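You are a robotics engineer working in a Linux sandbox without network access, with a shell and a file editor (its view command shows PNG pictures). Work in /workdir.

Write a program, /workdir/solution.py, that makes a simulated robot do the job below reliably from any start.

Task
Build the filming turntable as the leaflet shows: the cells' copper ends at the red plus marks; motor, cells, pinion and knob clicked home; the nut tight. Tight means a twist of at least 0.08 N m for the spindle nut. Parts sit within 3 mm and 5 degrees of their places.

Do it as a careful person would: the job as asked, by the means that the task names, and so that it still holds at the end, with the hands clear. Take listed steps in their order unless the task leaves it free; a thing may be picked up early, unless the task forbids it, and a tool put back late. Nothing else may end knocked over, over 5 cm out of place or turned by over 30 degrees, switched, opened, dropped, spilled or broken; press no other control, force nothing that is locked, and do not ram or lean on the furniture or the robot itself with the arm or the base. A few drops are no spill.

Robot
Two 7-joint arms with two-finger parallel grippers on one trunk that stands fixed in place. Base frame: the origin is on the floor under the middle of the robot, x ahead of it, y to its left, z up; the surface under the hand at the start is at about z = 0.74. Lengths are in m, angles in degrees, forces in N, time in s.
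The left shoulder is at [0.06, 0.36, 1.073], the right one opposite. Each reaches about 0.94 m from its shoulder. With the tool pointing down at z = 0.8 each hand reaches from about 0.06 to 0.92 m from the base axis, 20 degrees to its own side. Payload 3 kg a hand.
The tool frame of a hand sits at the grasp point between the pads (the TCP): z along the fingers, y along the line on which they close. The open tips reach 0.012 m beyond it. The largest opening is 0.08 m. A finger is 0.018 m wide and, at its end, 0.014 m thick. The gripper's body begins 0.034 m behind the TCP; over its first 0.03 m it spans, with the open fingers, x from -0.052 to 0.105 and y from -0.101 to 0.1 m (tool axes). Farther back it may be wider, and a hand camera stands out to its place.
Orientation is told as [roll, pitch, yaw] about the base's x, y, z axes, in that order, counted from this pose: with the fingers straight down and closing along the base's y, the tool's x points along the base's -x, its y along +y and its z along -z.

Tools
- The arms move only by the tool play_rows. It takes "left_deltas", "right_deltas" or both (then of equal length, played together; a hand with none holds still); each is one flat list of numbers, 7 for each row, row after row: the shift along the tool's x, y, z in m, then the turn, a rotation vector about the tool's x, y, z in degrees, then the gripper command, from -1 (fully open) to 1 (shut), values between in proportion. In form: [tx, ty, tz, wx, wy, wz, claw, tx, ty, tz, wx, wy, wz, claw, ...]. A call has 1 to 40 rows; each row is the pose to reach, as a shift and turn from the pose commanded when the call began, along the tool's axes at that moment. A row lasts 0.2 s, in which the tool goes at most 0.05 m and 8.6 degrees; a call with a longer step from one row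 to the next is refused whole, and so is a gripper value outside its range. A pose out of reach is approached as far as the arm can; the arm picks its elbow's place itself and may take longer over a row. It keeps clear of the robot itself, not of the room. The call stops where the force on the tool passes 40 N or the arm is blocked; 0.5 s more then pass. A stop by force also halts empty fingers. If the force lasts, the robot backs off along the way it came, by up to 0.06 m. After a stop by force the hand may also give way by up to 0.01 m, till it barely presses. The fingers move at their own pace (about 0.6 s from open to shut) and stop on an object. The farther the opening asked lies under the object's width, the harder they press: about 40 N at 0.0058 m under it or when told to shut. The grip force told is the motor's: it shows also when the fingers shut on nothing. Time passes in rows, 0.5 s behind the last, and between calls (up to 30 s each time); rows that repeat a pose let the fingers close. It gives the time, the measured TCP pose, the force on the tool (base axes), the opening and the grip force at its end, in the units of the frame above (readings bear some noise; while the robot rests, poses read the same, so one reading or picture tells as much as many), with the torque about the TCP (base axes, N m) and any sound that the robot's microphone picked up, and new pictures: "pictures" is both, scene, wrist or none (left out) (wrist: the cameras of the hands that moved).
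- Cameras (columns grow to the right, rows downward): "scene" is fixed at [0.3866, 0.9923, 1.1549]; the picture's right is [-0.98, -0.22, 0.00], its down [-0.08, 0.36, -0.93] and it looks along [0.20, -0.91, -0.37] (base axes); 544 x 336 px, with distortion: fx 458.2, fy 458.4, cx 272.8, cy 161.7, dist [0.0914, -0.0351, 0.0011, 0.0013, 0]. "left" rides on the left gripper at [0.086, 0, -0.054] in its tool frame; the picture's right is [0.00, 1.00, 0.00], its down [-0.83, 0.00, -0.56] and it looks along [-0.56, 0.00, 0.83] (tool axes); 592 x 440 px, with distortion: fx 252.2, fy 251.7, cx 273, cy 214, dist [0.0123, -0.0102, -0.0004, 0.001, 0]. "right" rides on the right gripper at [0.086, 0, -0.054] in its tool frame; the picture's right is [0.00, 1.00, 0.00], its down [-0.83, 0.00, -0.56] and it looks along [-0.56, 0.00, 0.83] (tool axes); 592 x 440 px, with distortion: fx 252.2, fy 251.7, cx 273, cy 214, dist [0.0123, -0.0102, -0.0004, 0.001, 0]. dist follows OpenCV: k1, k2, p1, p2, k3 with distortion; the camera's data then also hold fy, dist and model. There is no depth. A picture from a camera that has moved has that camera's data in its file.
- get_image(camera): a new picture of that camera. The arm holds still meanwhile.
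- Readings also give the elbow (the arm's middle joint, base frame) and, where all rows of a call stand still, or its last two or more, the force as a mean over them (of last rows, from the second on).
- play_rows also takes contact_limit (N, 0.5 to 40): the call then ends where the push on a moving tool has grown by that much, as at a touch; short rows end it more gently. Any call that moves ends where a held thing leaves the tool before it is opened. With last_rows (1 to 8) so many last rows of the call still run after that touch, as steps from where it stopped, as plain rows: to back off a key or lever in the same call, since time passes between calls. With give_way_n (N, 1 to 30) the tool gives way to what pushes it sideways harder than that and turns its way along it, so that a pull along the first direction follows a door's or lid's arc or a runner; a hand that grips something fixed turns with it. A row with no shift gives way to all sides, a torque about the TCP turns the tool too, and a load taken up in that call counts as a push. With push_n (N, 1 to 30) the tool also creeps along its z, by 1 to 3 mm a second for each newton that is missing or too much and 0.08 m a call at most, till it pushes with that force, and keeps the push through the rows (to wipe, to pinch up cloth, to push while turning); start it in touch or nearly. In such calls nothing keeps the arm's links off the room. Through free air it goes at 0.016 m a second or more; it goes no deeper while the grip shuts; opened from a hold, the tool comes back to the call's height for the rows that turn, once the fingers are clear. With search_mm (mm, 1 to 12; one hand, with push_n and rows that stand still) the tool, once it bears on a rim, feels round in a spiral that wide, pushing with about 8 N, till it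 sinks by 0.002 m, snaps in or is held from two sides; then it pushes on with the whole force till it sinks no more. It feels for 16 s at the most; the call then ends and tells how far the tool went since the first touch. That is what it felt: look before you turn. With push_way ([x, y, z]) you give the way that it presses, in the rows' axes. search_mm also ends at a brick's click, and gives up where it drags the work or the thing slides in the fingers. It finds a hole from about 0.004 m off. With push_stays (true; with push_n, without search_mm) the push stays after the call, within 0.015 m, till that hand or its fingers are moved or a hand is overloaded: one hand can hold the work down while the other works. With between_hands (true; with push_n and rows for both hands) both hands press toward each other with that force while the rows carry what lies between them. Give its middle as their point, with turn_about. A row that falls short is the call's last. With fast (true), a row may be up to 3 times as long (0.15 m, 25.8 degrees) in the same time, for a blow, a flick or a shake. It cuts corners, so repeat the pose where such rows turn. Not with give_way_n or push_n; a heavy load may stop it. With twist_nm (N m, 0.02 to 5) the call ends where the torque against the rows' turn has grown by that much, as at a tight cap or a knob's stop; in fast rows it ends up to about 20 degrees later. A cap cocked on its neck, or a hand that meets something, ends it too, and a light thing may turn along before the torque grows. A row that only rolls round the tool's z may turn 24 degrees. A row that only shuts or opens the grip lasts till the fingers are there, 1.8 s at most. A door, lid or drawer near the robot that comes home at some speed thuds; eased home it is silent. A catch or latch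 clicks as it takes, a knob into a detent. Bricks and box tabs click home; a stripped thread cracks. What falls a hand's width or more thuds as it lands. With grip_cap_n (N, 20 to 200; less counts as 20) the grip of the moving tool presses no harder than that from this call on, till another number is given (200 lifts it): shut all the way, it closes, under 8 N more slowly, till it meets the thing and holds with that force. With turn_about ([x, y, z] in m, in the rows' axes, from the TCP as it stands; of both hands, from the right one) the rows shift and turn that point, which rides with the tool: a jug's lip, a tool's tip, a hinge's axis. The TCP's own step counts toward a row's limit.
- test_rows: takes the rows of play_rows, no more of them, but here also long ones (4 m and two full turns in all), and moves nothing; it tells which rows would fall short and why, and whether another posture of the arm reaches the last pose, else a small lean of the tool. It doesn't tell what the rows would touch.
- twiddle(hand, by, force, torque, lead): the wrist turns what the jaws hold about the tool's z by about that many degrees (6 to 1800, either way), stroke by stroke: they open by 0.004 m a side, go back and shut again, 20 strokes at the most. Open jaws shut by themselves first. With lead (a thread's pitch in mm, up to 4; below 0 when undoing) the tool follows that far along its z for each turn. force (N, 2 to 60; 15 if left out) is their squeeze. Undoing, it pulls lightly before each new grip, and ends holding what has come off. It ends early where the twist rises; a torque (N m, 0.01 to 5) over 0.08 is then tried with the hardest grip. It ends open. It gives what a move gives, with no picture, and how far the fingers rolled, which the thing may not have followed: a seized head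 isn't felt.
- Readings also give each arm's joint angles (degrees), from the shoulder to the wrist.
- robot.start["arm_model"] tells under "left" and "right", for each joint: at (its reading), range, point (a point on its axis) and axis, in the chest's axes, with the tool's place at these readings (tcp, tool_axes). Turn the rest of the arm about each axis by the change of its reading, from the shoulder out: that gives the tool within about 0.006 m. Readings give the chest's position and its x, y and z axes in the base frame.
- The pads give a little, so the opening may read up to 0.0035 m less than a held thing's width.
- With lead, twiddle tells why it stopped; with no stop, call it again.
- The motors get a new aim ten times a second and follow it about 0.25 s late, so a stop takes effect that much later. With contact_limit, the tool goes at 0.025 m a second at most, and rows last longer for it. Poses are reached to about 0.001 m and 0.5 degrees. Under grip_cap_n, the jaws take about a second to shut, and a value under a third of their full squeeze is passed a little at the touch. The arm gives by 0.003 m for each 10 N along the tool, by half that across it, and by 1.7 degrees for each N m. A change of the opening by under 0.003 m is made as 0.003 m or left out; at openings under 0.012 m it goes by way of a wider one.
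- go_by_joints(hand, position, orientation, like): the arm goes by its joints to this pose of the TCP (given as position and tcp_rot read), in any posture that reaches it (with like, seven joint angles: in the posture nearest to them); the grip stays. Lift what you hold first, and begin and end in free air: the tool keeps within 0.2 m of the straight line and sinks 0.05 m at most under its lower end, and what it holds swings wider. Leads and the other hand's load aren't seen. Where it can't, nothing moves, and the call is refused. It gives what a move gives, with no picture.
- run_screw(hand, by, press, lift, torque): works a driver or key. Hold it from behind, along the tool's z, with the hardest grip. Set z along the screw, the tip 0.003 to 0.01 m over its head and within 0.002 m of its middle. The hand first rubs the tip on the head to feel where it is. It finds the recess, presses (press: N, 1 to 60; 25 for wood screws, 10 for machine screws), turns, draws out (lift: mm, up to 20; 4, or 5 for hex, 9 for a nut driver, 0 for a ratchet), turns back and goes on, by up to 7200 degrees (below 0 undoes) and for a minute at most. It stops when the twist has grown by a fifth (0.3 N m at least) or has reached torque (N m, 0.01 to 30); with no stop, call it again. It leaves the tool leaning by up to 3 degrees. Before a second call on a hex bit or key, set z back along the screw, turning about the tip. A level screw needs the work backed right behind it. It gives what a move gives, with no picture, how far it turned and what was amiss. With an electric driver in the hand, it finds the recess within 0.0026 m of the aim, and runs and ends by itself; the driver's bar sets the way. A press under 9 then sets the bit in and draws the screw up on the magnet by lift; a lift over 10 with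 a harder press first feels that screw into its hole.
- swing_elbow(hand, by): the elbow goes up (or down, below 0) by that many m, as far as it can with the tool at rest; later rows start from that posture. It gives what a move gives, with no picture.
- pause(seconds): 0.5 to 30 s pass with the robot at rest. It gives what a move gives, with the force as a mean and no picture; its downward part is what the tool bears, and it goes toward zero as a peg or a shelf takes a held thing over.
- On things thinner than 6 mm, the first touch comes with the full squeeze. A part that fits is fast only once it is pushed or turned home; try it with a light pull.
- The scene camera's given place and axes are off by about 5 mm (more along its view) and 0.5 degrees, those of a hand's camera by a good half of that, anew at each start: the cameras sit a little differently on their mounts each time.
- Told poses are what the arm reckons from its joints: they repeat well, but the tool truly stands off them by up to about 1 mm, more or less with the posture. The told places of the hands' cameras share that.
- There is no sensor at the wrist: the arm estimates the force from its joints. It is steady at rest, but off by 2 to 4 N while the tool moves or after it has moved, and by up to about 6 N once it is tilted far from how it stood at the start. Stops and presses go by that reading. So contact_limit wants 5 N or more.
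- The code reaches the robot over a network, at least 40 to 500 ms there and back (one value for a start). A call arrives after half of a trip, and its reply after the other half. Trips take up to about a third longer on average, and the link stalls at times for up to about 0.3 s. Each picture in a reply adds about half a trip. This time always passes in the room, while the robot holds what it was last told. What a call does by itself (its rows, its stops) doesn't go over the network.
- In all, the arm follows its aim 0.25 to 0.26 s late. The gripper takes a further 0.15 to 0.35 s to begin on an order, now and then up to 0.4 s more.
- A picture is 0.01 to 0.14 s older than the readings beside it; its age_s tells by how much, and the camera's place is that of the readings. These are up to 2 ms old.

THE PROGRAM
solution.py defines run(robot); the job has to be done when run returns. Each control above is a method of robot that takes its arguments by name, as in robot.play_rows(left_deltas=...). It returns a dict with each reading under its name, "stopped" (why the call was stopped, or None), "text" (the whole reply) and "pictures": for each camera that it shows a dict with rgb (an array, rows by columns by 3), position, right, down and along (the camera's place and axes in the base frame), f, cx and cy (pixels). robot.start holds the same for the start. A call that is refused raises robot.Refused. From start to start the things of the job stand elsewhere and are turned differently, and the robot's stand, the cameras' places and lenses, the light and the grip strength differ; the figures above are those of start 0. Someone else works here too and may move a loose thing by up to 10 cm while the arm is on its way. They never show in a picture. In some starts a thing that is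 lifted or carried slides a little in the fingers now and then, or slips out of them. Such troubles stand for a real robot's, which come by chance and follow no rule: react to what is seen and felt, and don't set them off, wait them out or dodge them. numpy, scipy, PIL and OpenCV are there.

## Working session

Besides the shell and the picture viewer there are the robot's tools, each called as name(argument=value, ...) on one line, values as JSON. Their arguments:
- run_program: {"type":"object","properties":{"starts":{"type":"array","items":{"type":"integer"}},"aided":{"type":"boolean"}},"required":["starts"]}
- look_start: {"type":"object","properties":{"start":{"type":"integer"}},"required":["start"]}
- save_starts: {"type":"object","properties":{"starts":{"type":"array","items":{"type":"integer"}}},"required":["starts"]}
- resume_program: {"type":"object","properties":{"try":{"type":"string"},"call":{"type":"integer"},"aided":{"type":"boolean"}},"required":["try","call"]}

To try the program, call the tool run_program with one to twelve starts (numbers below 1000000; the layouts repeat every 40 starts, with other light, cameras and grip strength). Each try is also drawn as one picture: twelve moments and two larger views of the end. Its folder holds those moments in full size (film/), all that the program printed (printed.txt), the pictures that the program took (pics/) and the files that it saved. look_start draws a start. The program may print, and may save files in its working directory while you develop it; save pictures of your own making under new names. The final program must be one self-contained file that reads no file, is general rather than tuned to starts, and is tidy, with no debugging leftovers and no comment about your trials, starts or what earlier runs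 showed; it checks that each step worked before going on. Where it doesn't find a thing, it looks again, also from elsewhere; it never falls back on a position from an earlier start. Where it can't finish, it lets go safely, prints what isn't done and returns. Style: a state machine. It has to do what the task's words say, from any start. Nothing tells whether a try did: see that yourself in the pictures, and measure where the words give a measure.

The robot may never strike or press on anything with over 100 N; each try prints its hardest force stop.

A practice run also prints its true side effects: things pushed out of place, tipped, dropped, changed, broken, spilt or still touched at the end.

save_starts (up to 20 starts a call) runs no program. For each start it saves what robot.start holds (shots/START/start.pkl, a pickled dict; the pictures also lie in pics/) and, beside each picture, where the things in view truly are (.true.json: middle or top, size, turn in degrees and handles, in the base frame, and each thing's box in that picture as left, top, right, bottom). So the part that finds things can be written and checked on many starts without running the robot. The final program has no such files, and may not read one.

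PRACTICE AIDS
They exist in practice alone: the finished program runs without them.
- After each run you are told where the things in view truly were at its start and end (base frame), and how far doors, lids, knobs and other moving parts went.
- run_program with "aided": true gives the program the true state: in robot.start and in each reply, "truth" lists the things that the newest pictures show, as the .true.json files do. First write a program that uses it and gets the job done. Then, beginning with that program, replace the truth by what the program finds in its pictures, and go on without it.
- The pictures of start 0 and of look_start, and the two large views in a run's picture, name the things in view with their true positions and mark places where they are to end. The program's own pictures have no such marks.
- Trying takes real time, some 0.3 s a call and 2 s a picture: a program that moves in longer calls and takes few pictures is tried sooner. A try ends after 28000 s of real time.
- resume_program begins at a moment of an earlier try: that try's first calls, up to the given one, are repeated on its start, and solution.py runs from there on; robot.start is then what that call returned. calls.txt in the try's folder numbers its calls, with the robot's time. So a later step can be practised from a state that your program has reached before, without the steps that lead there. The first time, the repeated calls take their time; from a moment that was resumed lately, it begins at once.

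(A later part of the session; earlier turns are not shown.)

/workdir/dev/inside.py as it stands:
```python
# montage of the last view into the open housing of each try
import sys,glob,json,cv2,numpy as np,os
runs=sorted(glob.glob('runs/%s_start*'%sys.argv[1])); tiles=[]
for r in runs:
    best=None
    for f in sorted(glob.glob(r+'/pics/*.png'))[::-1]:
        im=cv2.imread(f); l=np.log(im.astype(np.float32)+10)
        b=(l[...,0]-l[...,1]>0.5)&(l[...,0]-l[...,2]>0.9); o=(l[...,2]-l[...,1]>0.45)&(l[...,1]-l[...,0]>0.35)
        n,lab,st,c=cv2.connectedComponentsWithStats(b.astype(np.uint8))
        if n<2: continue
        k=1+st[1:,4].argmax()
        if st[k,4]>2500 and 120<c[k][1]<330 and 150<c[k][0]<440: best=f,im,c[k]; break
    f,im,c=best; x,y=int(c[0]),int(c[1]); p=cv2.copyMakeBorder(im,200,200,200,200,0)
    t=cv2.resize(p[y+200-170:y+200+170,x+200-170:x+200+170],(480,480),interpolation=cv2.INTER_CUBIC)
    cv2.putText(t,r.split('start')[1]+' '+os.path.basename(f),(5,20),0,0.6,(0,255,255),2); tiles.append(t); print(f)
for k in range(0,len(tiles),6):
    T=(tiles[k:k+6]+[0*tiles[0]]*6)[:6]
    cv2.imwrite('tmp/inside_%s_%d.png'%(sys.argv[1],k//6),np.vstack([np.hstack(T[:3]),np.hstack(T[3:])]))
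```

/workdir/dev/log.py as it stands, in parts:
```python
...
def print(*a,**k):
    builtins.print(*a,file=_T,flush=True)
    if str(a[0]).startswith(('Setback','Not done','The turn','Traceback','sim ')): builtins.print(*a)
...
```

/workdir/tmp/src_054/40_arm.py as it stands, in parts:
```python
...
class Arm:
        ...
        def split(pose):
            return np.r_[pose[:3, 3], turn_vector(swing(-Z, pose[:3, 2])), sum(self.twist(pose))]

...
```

run_program(starts=[459,460,461,462,463,466,469,471,473,476,478,479])

```text
start 459: the program ran to its end; ended at 1280 s after 744 calls; force stops 0; side effects: none; picture: runs/055_start459/film.png
truly, at the start (base frame, m): small gear middle [0.457, -0.204, 0.746], turned -134.0 degrees; large gear middle [0.741, -0.29, 0.755], turned 115.0 degrees; orange roller middle [0.775, -0.048, 0.756], turned 28.0 degrees; orange roller middle [0.739, 0.0, 0.756], turned 5.0 degrees; orange roller middle [0.751, 0.082, 0.756], turned 102.0 degrees; black platter middle [0.677, 0.413, 0.76], turned -27.0 degrees; display plinth middle [0.743, -0.145, 0.764], turned -157.0 degrees; gear motor middle [0.445, -0.107, 0.753], turned 61.0 degrees; green cell middle [0.457, 0.246, 0.747], turned 8.0 degrees; green cell middle [0.595, 0.21, 0.759], turned -90.0 degrees; brass pinion middle [0.62, -0.105, 0.759], turned -90.0 degrees; speed knob middle [0.459, -0.281, 0.748], turned -151.0 degrees; spindle nut middle [0.643, -0.296, 0.754], turned -145.0 degrees; turntable housing middle [0.607, 0.045, 0.78], turned -90.0 degrees; blue kit board middle [0.655, 0.045, 0.753], turned -90.0 degrees; turntable leaflet middle [0.929, 0.063, 0.873], turned -91.0 degrees
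truly, at the end (base frame, m): small gear middle [0.643, 0.006, 0.778], turned -135.0 degrees; large gear middle [0.562, -0.234, 0.777], turned 139.0 degrees; orange roller middle [0.775, -0.048, 0.756], turned 28.0 degrees; orange roller middle [0.739, 0.0, 0.756], turned 5.0 degrees; orange roller middle [0.751, 0.082, 0.756], turned 102.0 degrees; black platter middle [0.677, 0.413, 0.76], turned -27.0 degrees; display plinth middle [0.743, -0.145, 0.764], turned -157.0 degrees; gear motor middle [0.624, -0.006, 0.767], turned 136.0 degrees; green cell middle [0.669, 0.064, 0.765], turned -90.0 degrees; green cell middle [0.579, 0.063, 0.765], turned -90.0 degrees; brass pinion middle [0.624, -0.006, 0.777], turned -38.0 degrees; speed knob middle [0.459, -0.281, 0.748], turned -151.0 degrees; spindle nut middle [0.643, -0.296, 0.754], turned -145.0 degrees
Setback: the left hand did not get there: stopped in row 3 (left hand): the held thing left the tool; the commanded pose is now the measured one
Setback: the right hand did not get there: stopped in row 8 (right hand): the held thing left the tool; the commanded pose is now the measured one
Setback: the large gear is not where it was
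Setback: the large gear is not where it was
Setback: the large gear has moved
Setback: the large gear is not where it was
Setback: the large gear has moved
Setback: the large gear is not where it was
Setback: the large gear has moved
Setback: the large gear is not where it was
Setback: no good grip on the large gear
Setback: the large gear has moved
Setback: the large gear is not where it was
Setback: the large gear is not where it was
Setback: the large gear is not where it was
Setback: the large gear has moved
Setback: the large gear is not where it was
Setback: the large gear is not where it was
Setback: the large gear has moved
Setback: the large gear has moved
Setback: the large gear has moved
Setback: the large gear has moved
Not done: large gear, roller, knob, platter, nut, plinth

start 460: the program ran to its end; ended at 1018 s after 503 calls; force stops 0; side effects: none; picture: runs/055_start460/film.png
truly, at the start (base frame, m): small gear middle [0.549, -0.203, 0.754], turned 1.0 degrees; large gear middle [0.786, -0.259, 0.755], turned 25.0 degrees; orange roller middle [0.686, 0.209, 0.756], turned -113.0 degrees; orange roller middle [0.811, 0.013, 0.756], turned -179.0 degrees; orange roller middle [0.796, -0.179, 0.756], turned 75.0 degrees; black platter middle [0.702, 0.374, 0.759], turned -54.0 degrees; display plinth middle [0.824, -0.051, 0.764], turned 153.0 degrees; gear motor middle [0.544, -0.25, 0.761], turned -90.0 degrees; green cell middle [0.549, 0.191, 0.755], turned 135.0 degrees; green cell middle [0.645, 0.16, 0.759], turned -90.0 degrees; brass pinion middle [0.67, -0.155, 0.759], turned -90.0 degrees; speed knob middle [0.599, -0.388, 0.756], turned -103.0 degrees; spindle nut middle [0.71, -0.342, 0.754], turned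 26.0 degrees; turntable housing middle [0.657, -0.005, 0.78], turned -90.0 degrees; blue kit board middle [0.705, -0.005, 0.753], turned -90.0 degrees; turntable leaflet middle [0.975, -0.005, 0.873], turned -90.0 degrees
truly, at the end (base frame, m): black platter middle [0.673, -0.006, 0.794], turned -141.0 degrees; display plinth middle [0.674, -0.006, 0.806], turned 114.0 degrees; speed knob middle [0.565, -0.006, 0.778], turned -107.0 degrees
The turntable is built.

start 461: the program ran to its end; ended at 1072 s after 499 calls; force stops 0; side effects: none; picture: runs/055_start461/film.png
truly, at the start (base frame, m): small gear middle [0.582, -0.157, 0.754], turned -153.0 degrees; large gear middle [0.638, -0.285, 0.755], turned 71.0 degrees; orange roller middle [0.736, -0.024, 0.756], turned -87.0 degrees; orange roller middle [0.769, -0.028, 0.756], turned -6.0 degrees; orange roller middle [0.765, 0.032, 0.756], turned -173.0 degrees; black platter middle [0.656, 0.344, 0.763], turned 49.0 degrees; display plinth middle [0.768, -0.09, 0.764], turned 17.0 degrees; gear motor middle [0.459, 0.174, 0.753], turned 114.0 degrees; green cell middle [0.52, 0.122, 0.755], turned -64.0 degrees; green cell middle [0.595, 0.16, 0.759], turned -90.0 degrees; brass pinion middle [0.62, -0.155, 0.759], turned -90.0 degrees; speed knob middle [0.531, -0.313, 0.756], turned 175.0 degrees; spindle nut middle [0.693, -0.372, 0.754], turned -160.0 degrees; turntable housing middle [0.607, -0.005, 0.78], turned -90.0 degrees; blue kit board middle [0.655, -0.005, 0.753], turned -90.0 degrees; turntable leaflet middle [0.925, -0.005, 0.873], turned -90.0 degrees
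truly, at the end (base frame, m): black platter middle [0.624, -0.005, 0.794], turned -20.0 degrees; display plinth middle [0.624, -0.004, 0.806], turned 17.0 degrees; speed knob middle [0.516, -0.006, 0.778], turned 177.0 degrees
Setback: the small gear has moved
Setback: the small gear is not where it was
The turntable is built.

start 462: the program ran to its end; ended at 1058 s after 515 calls; force stops 0; side effects: none; picture: runs/055_start462/film.png
truly, at the start (base frame, m): small gear middle [0.504, -0.152, 0.746], turned 89.0 degrees; large gear middle [0.804, -0.319, 0.755], turned -137.0 degrees; orange roller middle [0.817, 0.005, 0.756], turned -65.0 degrees; orange roller middle [0.842, 0.198, 0.756], turned 156.0 degrees; orange roller middle [0.704, 0.137, 0.756], turned -24.0 degrees; black platter middle [0.72, 0.385, 0.758], turned -94.0 degrees; display plinth middle [0.83, -0.196, 0.764], turned -5.0 degrees; gear motor middle [0.58, -0.17, 0.761], turned 126.0 degrees; green cell middle [0.561, 0.247, 0.755], turned 72.0 degrees; green cell middle [0.606, 0.122, 0.755], turned -134.0 degrees; brass pinion middle [0.67, -0.155, 0.759], turned -90.0 degrees; speed knob middle [0.553, -0.289, 0.756], turned 180.0 degrees; spindle nut middle [0.729, -0.285, 0.754], turned -170.0 degrees; turntable housing middle [0.657, -0.005, 0.78], turned -90.0 degrees; blue kit board middle [0.705, -0.005, 0.753], turned -90.0 degrees; turntable leaflet middle [0.975, -0.005, 0.873], turned -90.0 degrees
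truly, at the end (base frame, m): black platter middle [0.674, -0.005, 0.794], turned -85.0 degrees; display plinth middle [0.675, -0.005, 0.806], turned 15.0 degrees; speed knob middle [0.567, -0.004, 0.778], turned -180.0 degrees; spindle nut middle [0.675, -0.004, 0.809], turned -114.0 degrees
Setback: no good grip on the roller
The turntable is built.

start 463: the program ran to its end; ended at 999 s after 481 calls; force stops 0; side effects: none; picture: runs/055_start463/film.png
truly, at the start (base frame, m): small gear middle [0.506, -0.215, 0.746], turned 163.0 degrees; large gear middle [0.776, -0.301, 0.755], turned -132.0 degrees; orange roller middle [0.681, 0.12, 0.756], turned -173.0 degrees; orange roller middle [0.804, -0.037, 0.756], turned 94.0 degrees; orange roller middle [0.825, 0.073, 0.756], turned 38.0 degrees; black platter middle [0.719, 0.372, 0.759], turned 41.0 degrees; display plinth middle [0.737, -0.149, 0.764], turned -12.0 degrees; gear motor middle [0.521, 0.055, 0.753], turned -3.0 degrees; green cell middle [0.503, 0.136, 0.747], turned -88.0 degrees; green cell middle [0.645, 0.16, 0.759], turned -90.0 degrees; brass pinion middle [0.67, -0.155, 0.759], turned -90.0 degrees; speed knob middle [0.641, -0.331, 0.756], turned 5.0 degrees; spindle nut middle [0.848, -0.261, 0.754], turned 133.0 degrees; turntable housing middle [0.657, -0.005, 0.78], turned -90.0 degrees; blue kit board middle [0.705, -0.005, 0.753], turned -90.0 degrees
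truly, at the end (base frame, m): black platter middle [0.674, -0.005, 0.794], turned 51.0 degrees; display plinth middle [0.673, -0.005, 0.806], turned 38.0 degrees; speed knob middle [0.566, -0.005, 0.778], turned 5.0 degrees; spindle nut middle [0.674, -0.005, 0.809], turned 137.0 degrees
The turntable is built.

start 466: the program ran to its end; ended at 1006 s after 495 calls; force stops 0; side effects: none; picture: runs/055_start466/film.png
truly, at the start (base frame, m): small gear middle [0.509, -0.079, 0.754], turned 100.0 degrees; large gear middle [0.724, -0.235, 0.755], turned -133.0 degrees; orange roller middle [0.753, 0.182, 0.756], turned -82.0 degrees; orange roller middle [0.657, 0.283, 0.756], turned -26.0 degrees; orange roller middle [0.771, 0.034, 0.756], turned 140.0 degrees; black platter middle [0.746, 0.443, 0.761], turned -168.0 degrees; display plinth middle [0.757, -0.047, 0.764], turned -65.0 degrees; gear motor middle [0.497, -0.145, 0.761], turned 119.0 degrees; green cell middle [0.5, 0.262, 0.755], turned 152.0 degrees; green cell middle [0.595, 0.304, 0.755], turned 6.0 degrees; brass pinion middle [0.62, -0.055, 0.759], turned -90.0 degrees; speed knob middle [0.597, -0.295, 0.756], turned 50.0 degrees; spindle nut middle [0.627, -0.247, 0.754], turned 79.0 degrees; turntable housing middle [0.607, 0.095, 0.78], turned -90.0 degrees; blue kit board middle [0.655, 0.095, 0.753], turned -90.0 degrees
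truly, at the end (base frame, m): black platter middle [0.618, 0.095, 0.794], turned 132.0 degrees; display plinth middle [0.618, 0.095, 0.806], turned -37.0 degrees; speed knob middle [0.51, 0.1, 0.778], turned 47.0 degrees; spindle nut middle [0.617, 0.095, 0.809], turned 143.0 degrees
The turntable is built.

start 469: the program ran to its end; ended at 1241 s after 507 calls; force stops 0; side effects: none; picture: runs/055_start469/film.png
truly, at the start (base frame, m): small gear middle [0.526, -0.106, 0.746], turned -2.0 degrees; large gear middle [0.828, -0.197, 0.755], turned 23.0 degrees; orange roller middle [0.8, 0.135, 0.756], turned 173.0 degrees; orange roller middle [0.849, 0.076, 0.756], turned -3.0 degrees; orange roller middle [0.83, 0.011, 0.756], turned -3.0 degrees; black platter middle [0.736, 0.433, 0.763], turned -95.0 degrees; display plinth middle [0.769, -0.054, 0.764], turned -167.0 degrees; gear motor middle [0.541, -0.154, 0.761], turned 33.0 degrees; green cell middle [0.561, 0.227, 0.755], turned -34.0 degrees; green cell middle [0.628, 0.229, 0.755], turned -87.0 degrees; brass pinion middle [0.67, -0.055, 0.759], turned -90.0 degrees; speed knob middle [0.64, -0.291, 0.756], turned 48.0 degrees; spindle nut middle [0.68, -0.236, 0.754], turned -22.0 degrees; turntable housing middle [0.657, 0.095, 0.78], turned -90.0 degrees; blue kit board middle [0.705, 0.095, 0.753], turned -90.0 degrees; turntable leaflet middle [0.982, 0.085, 0.873], turned -90.0 degrees
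truly, at the end (base frame, m): black platter middle [0.674, 0.094, 0.794], turned 151.0 degrees; display plinth middle [0.674, 0.094, 0.806], turned -148.0 degrees; speed knob middle [0.566, 0.096, 0.778], turned 46.0 degrees; spindle nut middle [0.674, 0.094, 0.809], turned -3.0 degrees
Setback: the left hand did not get there: stopped in row 4 (left hand): the held thing left the tool; the commanded pose is now the measured one
Setback: the housing is not where it was
The turntable is built.

start 471: the program ran to its end; ended at 1124 s after 554 calls; force stops 0; side effects: none; picture: runs/055_start471/film.png
truly, at the start (base frame, m): small gear middle [0.544, -0.085, 0.754], turned -31.0 degrees; large gear middle [0.68, -0.13, 0.762], turned -90.0 degrees; orange roller middle [0.8, 0.164, 0.756], turned 106.0 degrees; orange roller middle [0.849, 0.273, 0.756], turned 11.0 degrees; orange roller middle [0.734, 0.307, 0.756], turned 44.0 degrees; black platter middle [0.735, 0.474, 0.759], turned 40.0 degrees; display plinth middle [0.759, -0.051, 0.764], turned 72.0 degrees; gear motor middle [0.553, -0.159, 0.761], turned 37.0 degrees; green cell middle [0.557, 0.337, 0.755], turned -92.0 degrees; green cell middle [0.645, 0.26, 0.759], turned -90.0 degrees; brass pinion middle [0.67, -0.055, 0.759], turned -90.0 degrees; speed knob middle [0.52, -0.276, 0.751], turned 95.0 degrees; spindle nut middle [0.807, -0.204, 0.754], turned 157.0 degrees; turntable housing middle [0.657, 0.095, 0.78], turned -90.0 degrees; blue kit board middle [0.705, 0.095, 0.753], turned -90.0 degrees
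truly, at the end (base frame, m): black platter middle [0.668, 0.093, 0.794], turned 98.0 degrees; display plinth middle [0.668, 0.093, 0.806], turned 85.0 degrees; speed knob middle [0.56, 0.092, 0.778], turned -19.0 degrees; spindle nut middle [0.668, 0.093, 0.809], turned -153.0 degrees
Setback: the roller is not between the fingers
Setback: the roller is not where it was
Setback: the housing is not where it was
The turntable is built.

start 473: the program ran to its end; ended at 853 s after 416 calls; force stops 0; side effects: none; picture: runs/055_start473/film.png
truly, at the start (base frame, m): small gear middle [0.609, -0.034, 0.754], turned -168.0 degrees; large gear middle [0.68, -0.13, 0.762], turned -90.0 degrees; orange roller middle [0.797, 0.171, 0.756], turned -161.0 degrees; orange roller middle [0.822, 0.224, 0.756], turned 18.0 degrees; orange roller middle [0.843, 0.185, 0.756], turned -155.0 degrees; black platter middle [0.715, 0.454, 0.762], turned 96.0 degrees; display plinth middle [0.8, -0.063, 0.764], turned -60.0 degrees; gear motor middle [0.484, -0.088, 0.753], turned 13.0 degrees; green cell middle [0.56, 0.314, 0.755], turned 29.0 degrees; green cell middle [0.645, 0.26, 0.759], turned -90.0 degrees; brass pinion middle [0.67, -0.055, 0.759], turned -90.0 degrees; speed knob middle [0.645, -0.226, 0.756], turned 44.0 degrees; spindle nut middle [0.676, -0.295, 0.754], turned 139.0 degrees; turntable housing middle [0.657, 0.095, 0.78], turned -90.0 degrees; blue kit board middle [0.705, 0.095, 0.753], turned -90.0 degrees
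truly, at the end (base frame, m): black platter middle [0.675, 0.094, 0.794], turned 55.0 degrees; display plinth middle [0.675, 0.094, 0.806], turned -43.0 degrees; speed knob middle [0.566, 0.095, 0.778], turned 43.0 degrees; spindle nut middle [0.674, 0.094, 0.809], turned -106.0 degrees
The turntable is built.

start 476: the program ran to its end; ended at 1077 s after 471 calls; force stops 0; side effects: none; picture: runs/055_start476/film.png
truly, at the start (base frame, m): small gear middle [0.455, -0.171, 0.746], turned -39.0 degrees; large gear middle [0.63, -0.18, 0.762], turned -90.0 degrees; orange roller middle [0.638, 0.247, 0.756], turned -99.0 degrees; orange roller middle [0.762, -0.019, 0.756], turned -80.0 degrees; orange roller middle [0.741, 0.084, 0.756], turned 78.0 degrees; black platter middle [0.687, 0.429, 0.759], turned 11.0 degrees; display plinth middle [0.742, -0.161, 0.764], turned -152.0 degrees; gear motor middle [0.439, -0.076, 0.753], turned -138.0 degrees; green cell middle [0.415, 0.23, 0.747], turned -116.0 degrees; green cell middle [0.512, 0.258, 0.755], turned -109.0 degrees; brass pinion middle [0.62, -0.105, 0.759], turned -90.0 degrees; speed knob middle [0.558, -0.268, 0.756], turned -123.0 degrees; spindle nut middle [0.696, -0.255, 0.754], turned 125.0 degrees; turntable housing middle [0.607, 0.045, 0.78], turned -90.0 degrees; blue kit board middle [0.655, 0.045, 0.753], turned -90.0 degrees
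truly, at the end (base frame, m): black platter middle [0.625, 0.043, 0.794], turned 20.0 degrees; display plinth middle [0.626, 0.043, 0.806], turned -113.0 degrees; speed knob middle [0.518, 0.045, 0.778], turned -124.0 degrees; spindle nut middle [0.626, 0.044, 0.809], turned -123.0 degrees
The turntable is built.

start 478: the program ran to its end; ended at 987 s after 477 calls; force stops 0; side effects: none; picture: runs/055_start478/film.png
truly, at the start (base frame, m): small gear middle [0.51, -0.162, 0.754], turned -79.0 degrees; large gear middle [0.622, -0.36, 0.754], turned 50.0 degrees; orange roller middle [0.771, 0.169, 0.756], turned -148.0 degrees; orange roller middle [0.65, 0.161, 0.756], turned -140.0 degrees; orange roller middle [0.795, 0.007, 0.756], turned -91.0 degrees; black platter middle [0.673, 0.359, 0.763], turned 99.0 degrees; display plinth middle [0.693, -0.121, 0.764], turned 20.0 degrees; gear motor middle [0.38, -0.083, 0.753], turned -32.0 degrees; green cell middle [0.516, 0.29, 0.755], turned -134.0 degrees; green cell middle [0.595, 0.21, 0.759], turned -90.0 degrees; brass pinion middle [0.62, -0.105, 0.759], turned -90.0 degrees; speed knob middle [0.525, -0.325, 0.756], turned -21.0 degrees; spindle nut middle [0.699, -0.268, 0.754], turned 47.0 degrees; turntable housing middle [0.607, 0.045, 0.78], turned -90.0 degrees; blue kit board middle [0.655, 0.045, 0.753], turned -90.0 degrees; turntable leaflet middle [0.929, 0.062, 0.873], turned -89.0 degrees
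truly, at the end (base frame, m): black platter middle [0.624, 0.042, 0.794], turned 38.0 degrees; display plinth middle [0.624, 0.042, 0.806], turned 85.0 degrees; speed knob middle [0.517, 0.043, 0.778], turned -21.0 degrees; spindle nut middle [0.625, 0.042, 0.809], turned 96.0 degrees
Setback: the plinth is not where it was
The turntable is built.

start 479: the program ran to its end; ended at 1136 s after 496 calls; force stops 0; side effects: none; picture: runs/055_start479/film.png
truly, at the start (base frame, m): small gear middle [0.597, -0.284, 0.754], turned 41.0 degrees; large gear middle [0.73, -0.28, 0.762], turned -90.0 degrees; orange roller middle [0.797, -0.17, 0.756], turned 9.0 degrees; orange roller middle [0.842, 0.016, 0.756], turned -65.0 degrees; orange roller middle [0.853, -0.034, 0.756], turned 152.0 degrees; black platter middle [0.79, 0.247, 0.763], turned -90.0 degrees; display plinth middle [0.836, -0.239, 0.764], turned 16.0 degrees; gear motor middle [0.702, -0.347, 0.761], turned -43.0 degrees; green cell middle [0.645, 0.11, 0.759], turned -90.0 degrees; green cell middle [0.695, 0.11, 0.759], turned -90.0 degrees; brass pinion middle [0.72, -0.205, 0.759], turned -90.0 degrees; speed knob middle [0.611, -0.422, 0.756], turned -29.0 degrees; spindle nut middle [0.74, -0.461, 0.751], turned 153.0 degrees; turntable housing middle [0.707, -0.055, 0.78], turned -90.0 degrees; blue kit board middle [0.755, -0.055, 0.753], turned -90.0 degrees; turntable leaflet middle [1.025, -0.055, 0.873], turned -90.0 degrees
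truly, at the end (base frame, m): black platter middle [0.723, -0.055, 0.794], turned -111.0 degrees; display plinth middle [0.723, -0.055, 0.806], turned 35.0 degrees; speed knob middle [0.615, -0.054, 0.778], turned -29.0 degrees; spindle nut middle [0.723, -0.055, 0.809], turned 83.0 degrees
Setback: the roller has moved
Setback: the roller is not where it was
The turntable is built.
```

```bash
cd /workdir; python3 dev/inside.py 055 >/dev/null; python3 - <<'E'
import cv2,glob,numpy as np
fs=[f for f in sorted(glob.glob('runs/055_start459/pics/*t.png'))]
print([f.split('/')[-1][:-4] for f in fs])
E
sed -n '/^def slants/,/^def follow(/p' src/35_find.py; grep -n "def directions\|Directions about" -B1 -A12 src/35_find.py | head -40; sed -n '/^def spot_part/,/^def follow(/p' src/35_find.py
```

```text
['000_left', '000_right', '005_right', '007_right', '009_right', '012_right', '015_right', '017_right', '021_right', '025_right', '031_left', '034_left', '036_left', '038_left', '041_left', '043_left', '047_left', '051_left', '055_left', '057_left', '064_right', '067_right', '074_right', '076_right', '087_right', '090_right', '096_left', '099_left', '103_left', '107_left', '117_left', '119_left', '121_left', '123_left', '128_right', '130_right', '132_right', '135_right', '140_left', '143_left', '147_left', '151_left', '156_left', '158_left', '168_left', '171_left', '178_right', '182_right', '185_right', '190_right', '201_right', '203_right', '210_left', '214_left', '219_left', '222_left', '232_left', '234_left', '239_right', '242_right', '245_right', '248_right', '252_right', '254_right', '265_right', '267_right', '275_left', '278_left', '281_left', '284_left', '289_left', '291_left', '297_left', '299_left', '305_right', '308_right', '310_right', '313_right', '322_right',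 '324_right', '326_right', '328_right', '332_left', '334_left', '336_left', '338_left', '343_right', '346_right', '349_right', '353_right', '368_right', '370_right', '375_right', '377_right', '379_right', '381_right', '385_left', '387_left', '389_left', '391_left', '393_left', '397_left', '402_right', '404_right', '408_right', '410_right', '412_right', '415_right', '419_left', '421_left', '423_left', '425_left', '427_left', '430_left', '436_right', '438_right', '442_right', '448_right', '450_right', '454_right', '457_right', '459_right', '461_right', '465_left', '467_left', '469_left', '471_left', '473_left', '476_left', '482_right', '484_right', '489_right', '493_right', '496_right', '500_right', '503_right', '505_right', '507_right', '511_left', '513_left', '515_left', '517_left', '519_left', '522_left', '528_right', '530_right', '533_right', '536_right', '538_right', '542_right', '544_right', '546_right', '548_right', '552_left', '554_left', '556_left', '558_left', '561_left', '564_left', '569_right', '571_right', '574_right', '578_right', '585_right', '587_right', '591_right', '593_right', '595_right', '599_right', '601_right', '603_right', '605_right', '609_left', '612_left', '614_left', '616_left', '618_left', '621_left', '626_right', '628_right', '632_right', '634_right', '636_right', '638_right', '643_left', '645_left', '647_left', '649_left', '651_left', '654_left', '659_right', '661_right', '665_right', '667_right', '669_right', '671_right', '676_left', '678_left', '680_left', '682_left', '684_left', '687_left', '692_right', '694_right', '696_right', '698_right', '702_right', '706_right', '708_right', '710_right', '712_right', '716_left', '718_left', '720_left', '722_left', '724_left', '727_left', '732_right', '736_right', '740_right', '742_right', '744_right',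 '746_right', '750_left', '752_left', '754_left', '756_left', '758_left', '761_left', '766_right', '769_right', '772_right', '774_right', '776_right', '778_right', '780_right', '785_right', '792_right', '796_right', '798_right', '800_right']
144-
145:def directions(apart, most=180):
146:    """Directions about so many degrees apart, up to an angle from z."""
147-    for tilt in np.arange(0, most + 0.01, apart):
148-        count = max(1, round(360 * np.sin(np.radians(tilt)) / apart))
149-        for yaw in np.arange(count) * 360 / count:
150-            yield turn(Z * yaw) @ turn(Y * tilt) @ Z
151-
152-
153-def rate(shape, views, pose, cover=None):
154-    return match(shape, views, [pose], np.zeros((1, 3)), cover)[0]
155-
156-
157-def polish(shape, views, pose, doubt=(3, 3, 3, 10, 10), cover=None):
158-    """The pose of a round thing, fitted to its edges."""
def spot_part(kind, views, centre):
    """The best sighting of a part near a roughly known place, taking it to rest level."""
    axes = [turn(Z * yaw) @ X for yaw in range(0, 180 if kind.reversible else 360, 15)] if kind.lies else [Z]
    pose = match(kind.shape, views, [axis_frame(centre, axis) for axis in axes], surroundings(centre))[0].pose
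    return match(kind.shape, views, [pose], lattice(0.7, 2, 2, 2))[0]


def find_pose(kind, views, centre, cover, board):
    """The best sighting of a part near a roughly known place, however it lies."""
    shape = kind.shape
    apart = min(22.5, 300 / shape.radius)
    most = 4 * apart if shape.flat else 90

    def likeliest(sightings, count):
        ranked = sorted(sightings, key=lambda seen: -seen.evidence * (1 - 0.1 * (seen.pose[2, 2] < -0.5))
                        * ramp(sinking(shape, seen.pose, board), 14, 1.5))
        return distinct(ranked, 3, count, lambda seen: seen.pose[:3, 2:] * (400 / apart, 1))

    def scan(place, apart, shifts):
        axes = list(directions(apart, most))
        axes += [-axis for axis in axes if axis[2] > 0.1 and not (kind.reversible or kind.blinds)]
        return match(shape, views, [axis_frame(place, axis) for axis in axes], shifts, cover)

    starts = [spot_part(kind, views, centre)] + scan(centre, min(2 * most / 3, 45), surroundings(centre))
    places = distinct([start.pose[:3, 3] for start in likeliest(starts, 5)], 6, 3)
    found = []
    for rough in likeliest([seen for place in places
                            for seen in likeliest(scan(place, apart, lattice(2, 6, 6, 6)), 5)], 8):
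        pose = rough.pose
        for lean, step in ((apart / 2, 1.5), (apart / 2, 1), (apart / 4, 0.5)):
            leans = [pose @ frame(0, swing(Z, axis)) for axis in directions(lean, lean)]
            pose = match(shape, views, leans, lattice(step, 2 * step, 2 * step, 2 * step), cover)[0].pose
        found.append(rate(shape, views, polish(shape, views, pose, cover=cover), cover))
    best, = likeliest(found, 1)
    centre, axis = best.pose[:3, 3], best.pose[:3, 2]
    if kind.reversible and axis[2] < 0:
        axis = -axis

    # Parts mostly rest level, so a slant has to show clearly.
    level = axis_frame(centre, axis * (1, 1, 0) if kind.lies else Z)
    level = match(shape, views, [level], lattice(0.5, 1.5, 1.5, 1.5), cover)[0].pose
    level = polish(shape, views, level, (3, 3, 3, 10 if kind.lies else 0.01, 0.01), cover)
    flat = rate(shape, views, level, cover)
    if flat.evidence > 0.88 * best.evidence and angle_between(level[:3, 2], axis) < 16:
        best, axis = flat, level[:3, 2] if kind.lies else Z
    return Sighting(best.evidence, best.quality, axis_frame(best.pose[:3, 3], axis))


def follow(shape, views, pose, cover, reach, height, tilt):
```

View /workdir/runs/055_start459/film.png

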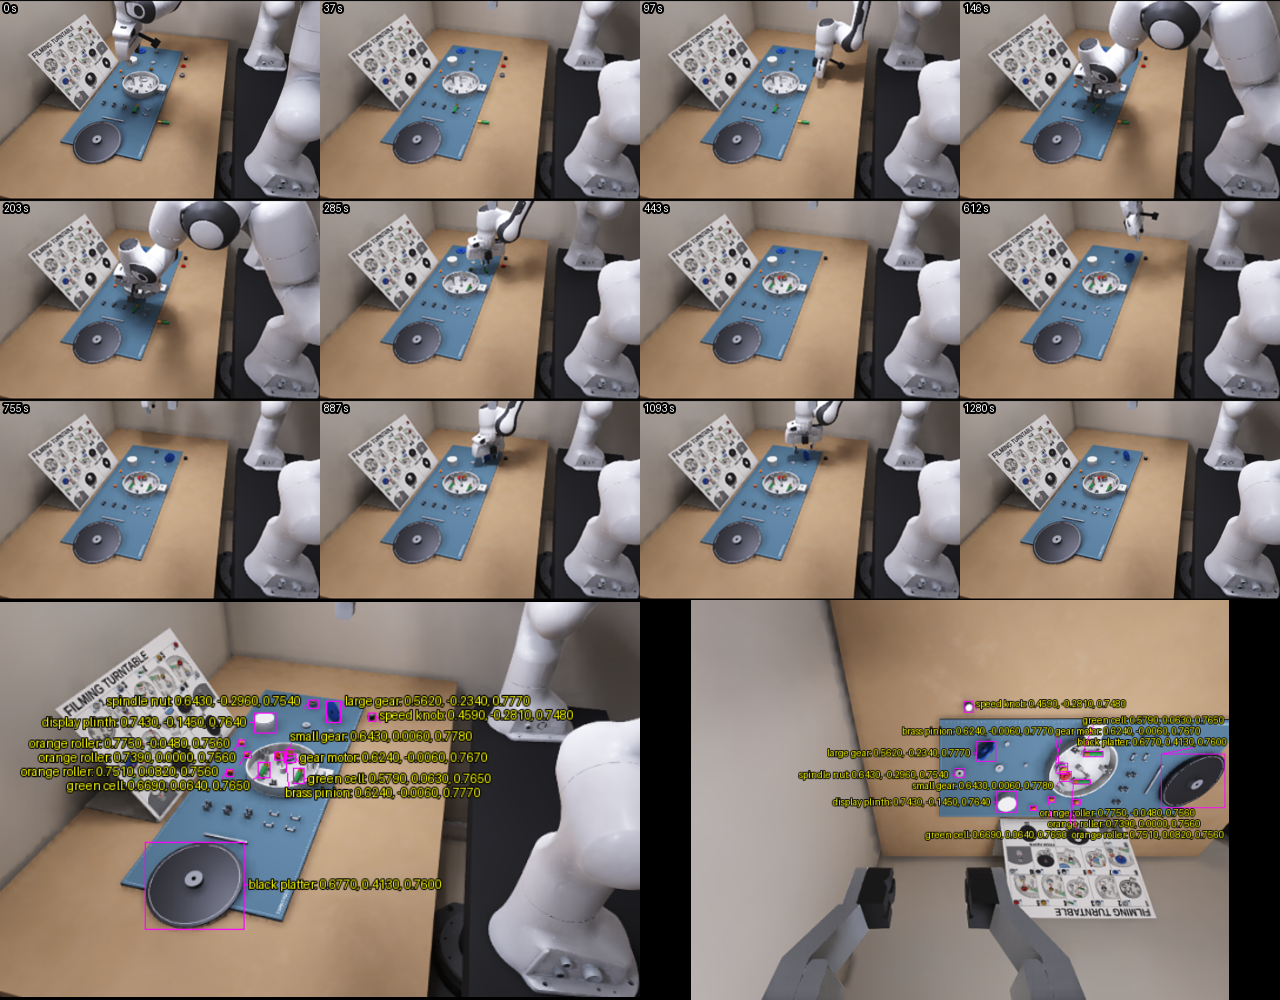

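```bash
cd /workdir && cat src/50_plan.py; sed -n '/^class Kind/,$p' src/20_kit.py
```

```text
# ---------------------------------------------------------------------------------------------
# Planning
# ---------------------------------------------------------------------------------------------

PICK_GAP, PINCH_GAP = 4.0, 1.25     # between a pad and the part
SPINS = np.array([level_frame(0, 0, 0, yaw) for yaw in range(0, 360, 10)])


@dataclass
class Hold:
    """A way to hold a part: the tool's pose in the part's frame, and the width between the pads."""
    pose: np.ndarray
    width: float
    cost: float = 0.0
    slack: float = 2.5          # by how much the width may turn out otherwise


@dataclass
class Goals:
    """Poses that would do for a part, what each costs, and the seat that each stands for."""
    poses: np.ndarray
    costs: np.ndarray
    seats: list
    gap: float
    slant: float = 52
    roll: float = 20


@dataclass
class Move:
    cost: float
    arm: Arm
    hold: Hold
    grasp: np.ndarray           # the tool's pose at the pick
    place: np.ndarray           # the part's pose at the end, in the housing's frame
    seat: Seat                  # None where the part is only set down
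    gap: float = PICK_GAP


@lru_cache(maxsize=None)
def holds(kind, makeshift=False):
    """The holds square across a part, and on request those that only serve to shift it."""
    grips = [(level, 0, 0, kind.floor, kind.width, 0.2 * rank, 2.5) for rank, level in enumerate(kind.levels)]
    for (level, skew), sign in itertools.product(kind.makeshift * makeshift, (-1, 1) if kind.lies else (1,)):
        width = round(np.ptp(kind.shape.cloud @ turn(X * skew)[:, 1]))
        grips += [(sign * level, sign * skew, side, -99, width, 1.5 + abs(side) / 4, 5)
                  for side in ((0, -5, 5) if skew or not kind.lies else (0,))]
    found = []
    for (level, skew, side, floor, width, cost, slack), pitch in itertools.product(grips, range(-180, 180, 5)):
        cos, sin = np.cos(np.radians(pitch)), abs(np.sin(np.radians(pitch)))
        if skew and (sin < 0.7 or pitch % 10):
            continue
        deepest = (level - floor - 9 * sin) / cos if cos > 0.6 else 7
        rotation = turn(X * skew) @ hand_rotation(0, pitch)
        for beyond in sorted({min(option, deepest) for option in (7, 5.5, 4, 2)}):
            pose = frame(Z * level + rotation @ (side, 0, beyond - FINGER_TIP), rotation)
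            x, y, z = carry(inverse(pose), kind.shape.cloud).T
            widest = 2 * np.abs(y[(np.abs(x) < 9) & (z < FINGER_TIP - 0.1)]).max(initial=0)
            if beyond >= 3.5 * sin * sin and (skew or abs(widest - width) < 2):
                found.append(Hold(pose, width, cost + 0.3 * (7 - beyond), slack))
    return found


def pinches(part):
    """Holds by the top of a part as it lies. They are less sure than the others, but need less room."""
    for yaw, pitch, roll in itertools.product(range(0, 360, 10), (0, -20, 20), (0, -15, 15)):
        rotation = part.pose[:3, :3].T @ hand_rotation(heading(part.pose[:3, 2]) + yaw, pitch) @ turn(X * roll)
        x, y, z = (part.kind.shape.cloud @ rotation).T
        for side in (0, -3, 3, -6, 6, -9, 9, -15, 15, -20, 20):
            gripped, passed = np.abs(x - side) < 7, np.abs(x - side) < 10.5
            for depth in (4, 6, 8, 10) if gripped.any() else ():
                tip = z[gripped].min() + depth
                inner, outer = gripped & (z < tip), passed & (z < tip + 2)
                low, high = y[inner].min(), y[inner].max()
                askew = abs(x[inner & (y < low + 0.5)].mean() - x[inner & (y > high - 0.5)].mean())
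                if high - low > max(np.ptp(y[outer]) - 0.8, 2.5 * askew, 3.5):
                    yield Hold(frame(rotation @ (side, (low + high) / 2, tip - FINGER_TIP), rotation),
                               round(high - low), 8 + abs(side) / 5 + 12 / depth + 20 / (high - low), 5)


def efforts(arm, hold, goals):
    """What each goal costs with this hold, apart from crowding."""
    tools = goals.poses @ hold.pose
    lean = angle_between(tools[:, :3, 2], -Z)
    roll = np.abs(90 - angle_between(tools[:, :3, 1], Z))
    fits = (lean <= goals.slant) & (roll <= goals.roll)
    costs = np.full(len(tools), np.inf)
    if fits.any():
        costs[fits] = (goals.costs + lean / 15 + roll / 8)[fits] + arm.effort(tools[fits])
    return costs


def best_goal(arm, hold, goals, terrain, bound=np.inf):
    """The cost and the index of the best goal for this hold, or (inf, None)."""
    costs, cloud = efforts(arm, hold, goals), hand_cloud(hold.width, hold.width + 2 * goals.gap)
    best, order = (np.inf, None), np.argsort(costs)
    for first in range(0, len(order), 8):
        batch = order[first:first + 8]
        batch = batch[costs[batch] < min(bound, best[0])]
        if not len(batch):
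            break
        totals = costs[batch] + terrain.crowding(goals.poses[batch] @ hold.pose, cloud)
        if totals.min() < best[0]:
            best = totals.min(), batch[totals.argmin()]
    return best


def pick_goals(pose):
    return Goals(pose @ SPINS, np.zeros(len(SPINS)), [None] * len(SPINS), PICK_GAP)


def seat_goals(kind, scene):
    """The part in any of its free seats, best with the camera looking in over the housing."""
    flips = [np.eye(4)] + [frame(0, turn(Y * 180))] * (kind.lies and kind.reversible)
    seats, poses = zip(*((seat, scene.housing @ seat.pose @ flip @ spin)
                         for seat in scene.free_seats(kind) for flip in flips for spin in SPINS))
    poses = np.array(poses)
    inward = (scene.housing - poses)[:, :3, 3] * (1, 1, 0)
    facing = np.sum(np.cross(poses[:, :3, 1], Z) * inward, axis=1)
    balks = np.array([seat.balks for seat in seats])
    return Goals(poses, (1 - np.clip(facing / 50, -1, 1)) * 0.6 + balks - balks.min(), seats, kind.release,
                 slant=kind.slant, roll=6)


def resting_pose(kind, spot, yaw, tilt):
    attitude = level_frame(0, 0, 0, yaw) @ frame(0, turn(Y * tilt))
    return shifted(attitude, (*spot, BOARD_Z - carry(attitude, kind.shape.cloud)[:, 2].min()))


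def clears_board(kind, hold):
    tools = resting_pose(kind, (0, 0), 0, 90 * kind.lies) @ SPINS @ hold.pose
    cloud = hand_cloud(hold.width, hold.width + 2 * PICK_GAP)
    return (cloud @ tools[:, 2, :3].T + tools[:, 2, 3]).min(axis=0).max() > BOARD_Z + 0.8


def rest_goals(part, seats, terrain, arms):
    """The part set down on the board; the costs include those of taking it on to a seat."""
    kind, onward = part.kind, []
    for arm in arms:
        best = np.inf, None
        for hold in holds(kind):
            cost = hold.cost + best_goal(arm, hold, seats, terrain, best[0] - hold.cost)[0]
            if cost < best[0] and clears_board(kind, hold):
                best = cost, hold
        onward += [(arm, *best)] if best[1] else []

    def later(pose):
        return min((cost + best_goal(arm, hold, pick_goals(pose), terrain)[0] for arm, cost, hold in onward),
                   default=np.inf)

    def bother(spot):
        farthest = max(np.linalg.norm(spot - arm.shoulder[:2]) for arm in arms)
        return 3 * ramp(farthest, 660, 860) + np.linalg.norm(spot - part.pose[:2, 3]) / 300

    # A part that is let go at a slant falls level. One that should stand may, failing that, lie or be upside down.
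    if kind.lies:
        tilts = {tilt: abs(tilt - 90) / 8 for tilt in range(60, 121, 10)}
    else:
        tilts = {**{tilt: tilt / 8 for tilt in range(0, 41, 10)}, 75: 14, 90: 12, 95: 15, 110: 27, 180: 40}
    tilts.update({-tilt: cost for tilt, cost in tilts.items()})
    poses, costs = [], []
    for spot in distinct(sorted(terrain.free_spots(kind.shape.radius + 12), key=bother), 45, 12):
        there = bother(spot) / 3 + (0 if kind.lies else later(resting_pose(kind, spot, 0, 0)))
        for yaw in range(0, 360, 20):
            lying = {side: later(resting_pose(kind, spot, yaw, 90 * side)) if kind.lies else 0 for side in (-1, 1)}
            poses += [resting_pose(kind, spot, yaw, tilt) for tilt in tilts]
            costs += [there + cost + lying[1 if tilt > 0 else -1] for tilt, cost in tilts.items()]
    return Goals(np.reshape(poses, (-1, 4, 4)), np.array(costs), [None] * len(poses), kind.release,
                 slant=62 if part.pose[2, 2] < -0.7 else Goals.slant)


def plan_move(scene, arms, candidates, picks, goals, terrain, bound):
    """The easiest way for one of the arms to take a part from one of the picks to one of the goals, or None."""
    least_goal, best = goals.costs.min(initial=np.inf), None
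    options = [(hold.cost + 0.5 * arm.parked + efforts(arm, hold, picks).min(), arm, hold)
               for hold in candidates for arm in arms]
    for least, arm, hold in sorted(options, key=lambda option: option[0]):
        if least + least_goal >= bound:
            break
        cost = hold.cost + 0.5 * arm.parked
        pick_cost, pick = best_goal(arm, hold, picks, terrain, bound - cost - least_goal)
        if pick is not None:
            goal_cost, goal = best_goal(arm, hold, goals, terrain, bound - cost - pick_cost)
            if cost + pick_cost + goal_cost < bound:
                bound = cost + pick_cost + goal_cost
                best = Move(bound, arm, hold, picks.poses[pick] @ hold.pose,
                            inverse(scene.housing) @ goals.poses[goal], goals.seats[goal], picks.gap)
    return best


def plan_part(part, scene, arms, patience):
    """Takes the part to its seat, or first to a better place if that saves more than the patience."""
    terrain, picks, seats = scene.terrain(part), pick_goals(part.pose), seat_goals(part.kind, scene)
    best = plan_move(scene, arms, holds(part.kind), picks, seats, terrain, 40)
    if best and best.cost < 5 + patience:
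        return best
    rests = rest_goals(part, seats, terrain, arms)
    bound = best.cost - patience if best else 80
    best = plan_move(scene, arms, holds(part.kind, True), picks, rests, terrain, bound) or best
    if best and best.cost < 16 + patience:
        return best
    as_it_lies = Goals(part.pose[None], np.zeros(1), [None], PINCH_GAP)
    bound = best.cost - patience if best else 80
    return plan_move(scene, arms, pinches(part), as_it_lies, rests, terrain, bound) or best


def touches(part):
    """The tool's poses in which the ends of the shut fingers rest on the top of a part, and what each costs."""
    cloud = carry(part.pose, part.kind.shape.cloud)
    top = cloud[cloud[:, 2] > cloud[:, 2].max() - 1.5].mean(axis=0)
    for yaw, pitch, roll in itertools.product(range(0, 360, 10), (0, -12, 12, -24, 24), (0, -12, 12)):
        rotation = hand_rotation(yaw, pitch) @ turn(X * roll)
        points = (cloud - top) @ rotation
        for x, y, _ in lattice(3, 6, 9, 0):
            under = points[(np.abs(points[:, 0] - x) < 9) & (np.abs(points[:, 1] - y) < 14), 2].min()
            if under > -2.5:
                yield (frame(top + rotation @ (x, y, under - FINGER_TIP), rotation),
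                       np.hypot(x / 5, y / 8) + np.hypot(pitch, roll) / 12)


def glide(part, change):
    """The motion that shifts a part by x and y and turns it about its own middle by the yaw."""
    middle = frame(part.pose[:3, 3])
    return middle @ level_frame(change[0], change[1], 0, change[2]) @ inverse(middle)


def drags(part, terrain, arms):
    """Glides of a part over the floor, with their costs: the nearer one ends to where holds have room, the better."""
    cloud = carry(part.pose, part.kind.shape.cloud[::2])
    scale = np.array([1, 1, np.radians(part.kind.shape.radius)])
    changes = lattice(3, 30, 30, 0 if abs(part.pose[2, 2]) > 0.9 else 6) * (1, 1, 7)
    inside = terrain.covers(cloud + 2 * Z)
    for share in np.linspace(1, 0, 8, endpoint=False):
        met = np.array([terrain.covers(carry(glide(part, share * change), cloud) + 2 * Z) for change in changes])
        changes = changes[np.mean(met > inside, axis=1) < 0.012]
    motions, room = np.array([glide(part, change) for change in changes]), np.full(len(changes), 1e-9)
    options = list(pinches(part))
    for hold in options[::len(options) // 200 + 1]:
        tool, hand = part.pose @ hold.pose, hand_cloud(hold.width, hold.width + 2 * PINCH_GAP)
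        if min(arm.effort(tool[None]) for arm in arms) < np.inf:
            room += 1 / terrain.crowding(motions, carry(tool, hand[hand[:, 2] > -20][::2])).clip(2)
    costs = np.min(np.linalg.norm((changes[:, None] - changes) * scale, axis=2) / 2 - 2 * np.log(room), axis=1)
    lengths = np.linalg.norm(changes * scale, axis=1)
    costs += lengths / 10 + np.abs(changes[:, 2]) / 20
    return [(changes[k], costs[k]) for k in np.argsort(costs) if lengths[k] > 4]


def plan_drag(part, scene, arms):
    """Draws a part that can't be gripped by its top to a better place. None if even that can't be done."""
    terrain, hand, best = scene.terrain(part), hand_cloud(0, 0), None
    poses, costs = map(np.array, zip(*touches(part)))
    strains = np.array([arm.effort(poses) + 0.5 * arm.parked for arm in arms])
    costs += strains.min(axis=0) + terrain.crowding(poses, hand[hand[:, 2] > -20]) / 2
    chosen = [k for k in np.argsort(costs)[:120] if costs[k] < np.inf]
    for change, cost in drags(part, terrain, arms)[:100] if chosen else ():
        if best and cost + costs.min() >= best.cost:
            break
        totals = cost + costs[chosen] + np.max([terrain.crowding(glide(part, share * change) @ poses[chosen], hand[::2])
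                                                for share in np.linspace(0, 1, 5)], axis=0) / 2
        if totals.min() < (best.cost if best else np.inf):
            k = chosen[totals.argmin()]
            best = Move(totals.min(), arms[strains[:, k].argmin()], Hold(inverse(part.pose) @ poses[k], 0), poses[k],
                        inverse(scene.housing) @ glide(part, change) @ part.pose, None)
    return best


def plan_set_down(part, held, move, scene, arms):
    """The move, changed so that it ends on the board; failing that, where it began."""
    terrain, hold = scene.terrain(part), Hold(inverse(held), move.hold.width)
    rests = rest_goals(part, seat_goals(part.kind, scene), terrain, arms)
    best = best_goal(move.arm, hold, rests, terrain)[1]
    place = move.grasp @ held if best is None else rests.poses[best]
    return Move(0, move.arm, hold, move.grasp, inverse(scene.housing) @ place, None)


def viewpoints(arm, target, distance, terrain, cover, used):
    """Two poses from which the arm's camera sees the target from different sides, and their cost."""
    outward = heading(target - arm.shoulder)
    options = list(itertools.product((0, 40, 90), (0, 15, 30), range(0, 360, 20)))
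    poses = np.array([looking_pose(target, distance + farther,
                                   turn(turn(Z * outward) @ Y * -lean) @ hand_rotation(outward + yaw))
                      for farther, lean, yaw in options])
    eyes = poses[:, :3, :3] @ CAMERA_PLACE + poses[:, :3, 3]
    around = target + lattice(8, 8, 8, 0) + Z * 4
    costs = arm.effort(poses) + np.array(options) @ (1 / 40, 1 / 15, 0)
    costs += np.where(terrain.gaps(poses, hand_cloud(FULL_OPENING, FULL_OPENING))[:, -1] > 15, 0, np.inf)
    costs += 4 * ramp(angle_between(eyes - target, Z), 45, 70)
    costs += [5 * cover.hides(eye, around).mean() if cost < np.inf else 0 for eye, cost in zip(eyes, costs)]
    costs += sum(2 * ramp(np.linalg.norm(eyes - carry(pose, CAMERA_PLACE), axis=1), 50, 20) for pose in used)
    sights = unit(eyes - target)
    turning = angle_between(poses[:, :3, 0], arm.aim[:3, 0]) / 150
    pairs = (costs + turning)[:, None] + costs + 6 * ramp(sights @ sights.T, 0.76, 0.95) - sights @ sights.T
    first, second = np.unravel_index(pairs.argmin(), pairs.shape)
    return pairs.min(), poses[first], poses[second]


class Kind:
    """A kind of part. Heights along its axis count from its middle, rises from its seat."""
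    name: str
    shape: Shape
    paint: str                  # the paint that it is spotted by
    seats: list                 # its places, in the housing's frame
    width: float                # across where it is gripped
    entry: float                # the rise at which it can first touch
    mouth: float                # below this rise it has found its way in
    levels: tuple = (0,)        # heights at which it may be gripped, the best first
    makeshift: tuple = ()       # further heights, and skews of the hand, for shifting it out of a tight spot
    floor: float = -99          # the fingertips stay above this height
    slant: float = 35           # how far the hand may lean while seating it
    release: float = 2.5        # how far each pad goes back to let go of it
    clicks: bool = False
    lies: bool = False          # its axis is level, at rest and in its seat
    reversible: bool = False    # its two ends are alike
    blinds: bool = False        # it fills the camera's view when held
    lead: float = 0             # the pitch of its thread
    leeway: float = 2.5         # how far off its seat it may seem to be
    sure: float = 0.17          # the quality of a close sighting that can be trusted


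LEAFLET_ORDER = [
    Kind('motor', MOTOR, 'steel', [frame((0, -52, 19))], width=27.4, entry=7, mouth=5,
         floor=-4.5, release=4.2, clicks=True, sure=0.28),
    Kind('cell', CELL, 'green', [axis_frame((x, 18, 17), -Y) for x, _ in PLUS_MARKS], width=14.2,
         entry=13, mouth=7, levels=(0, -3, 3, -6, 6), makeshift=((11, 0), (15, 0), (19, 0), (0, 90)),
         clicks=True, lies=True),
    Kind('pinion', PINION, 'brass', [frame((0, -52, 28.5))], width=17.4, entry=8, mouth=4,
         floor=-4.5, clicks=True, reversible=True),
    Kind('small gear', SMALL_GEAR, 'red', [frame((*POST, 30))], width=12.6, entry=14, mouth=9,
         levels=(3.2,), makeshift=((-3, 0),), floor=0.8),
    Kind('large gear', LARGE_GEAR, 'blue', [frame((0, 0, 31))], width=23.4, entry=42, mouth=36,
         levels=(3.5,), makeshift=((-4, 0),), floor=0),
    Kind('roller', ROLLER, 'orange', [place @ axis_frame((0, 0, 30), Y) for place in FORKS], width=15.8,
         entry=13, mouth=4, makeshift=((0, 15), (0, 30), (0, 45), (0, 60), (0, 75), (0, 90)),
         lies=True, reversible=True),
    Kind('knob', KNOB, 'black', [frame((-108, 0, 30))], width=22, entry=9, mouth=5, levels=(2,),
         clicks=True, sure=0.22),
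    Kind('platter', PLATTER, 'black', [frame((0, 0, 46.7))], width=34, entry=27.5, mouth=22.5,
         levels=(3,), floor=-2.5, blinds=True),
    Kind('nut', NUT, 'steel', [frame((0, 0, 60.8))], width=26, entry=12, mouth=9, levels=(1,),
         floor=-4.5, slant=3, lead=1.25, sure=0.35),
    Kind('plinth', PLINTH, 'grey', [frame((0, 0, 58))], width=56, entry=26, mouth=15, levels=(9,),
         leeway=1.6, sure=0.53),
]
LOOK_ALIKES = [kind for kind in LEAFLET_ORDER if kind.shape in (MOTOR, KNOB, NUT)]

FINGER_TIP, PAD_GIVE = 12.0, 1.0
HAND_BODY = Shape([Block((-20, 20), (-101, 101), (-60, -34)), Block((-30, 30), (-103, 103), (-110, -60)),
                   Block((-53, -30), (-18, 18), (-85, -45)), Block((73, 111), (-16, 16), (-84, -46)),
                   Round(55, -250, -110)], spacing=5, patch=5)
FINGER = Shape([Block((-9, 9), (0, 14.5), (-7, FINGER_TIP)), Block((-9.5, 9.5), (8, 20), (-15, -7)),
                Block((-10.5, 10.5), (10, 26.5), (-34, -15))], spacing=3, patch=3.5)


def fingers(opening):
    return [solid for yaw in (0, 180) for solid in FINGER.at(level_frame(0, 0, 0, yaw) @ frame(Y * opening / 2))]


@lru_cache(maxsize=None)
def hand_cloud(narrow, wide):
    """Points, in the tool's frame, on all that the hand sweeps between two openings."""
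    def underside(shape):
        return np.vstack([shape.creases[0], shape.faces[0][shape.faces[1][:, 2] > 0]])

    tips = underside(Shape(fingers(wide), FINGER.spacing, FINGER.patch))
    pads = underside(Shape(fingers(narrow + 6), FINGER.spacing, FINGER.patch))
    swept = np.vstack([tips, pads[np.abs(pads[:, 1]) < wide / 2 + 10]])
    return np.vstack([underside(HAND_BODY) + Z * 2, swept[np.abs(swept[:, 1]) > narrow / 2 + 2.9]])
```

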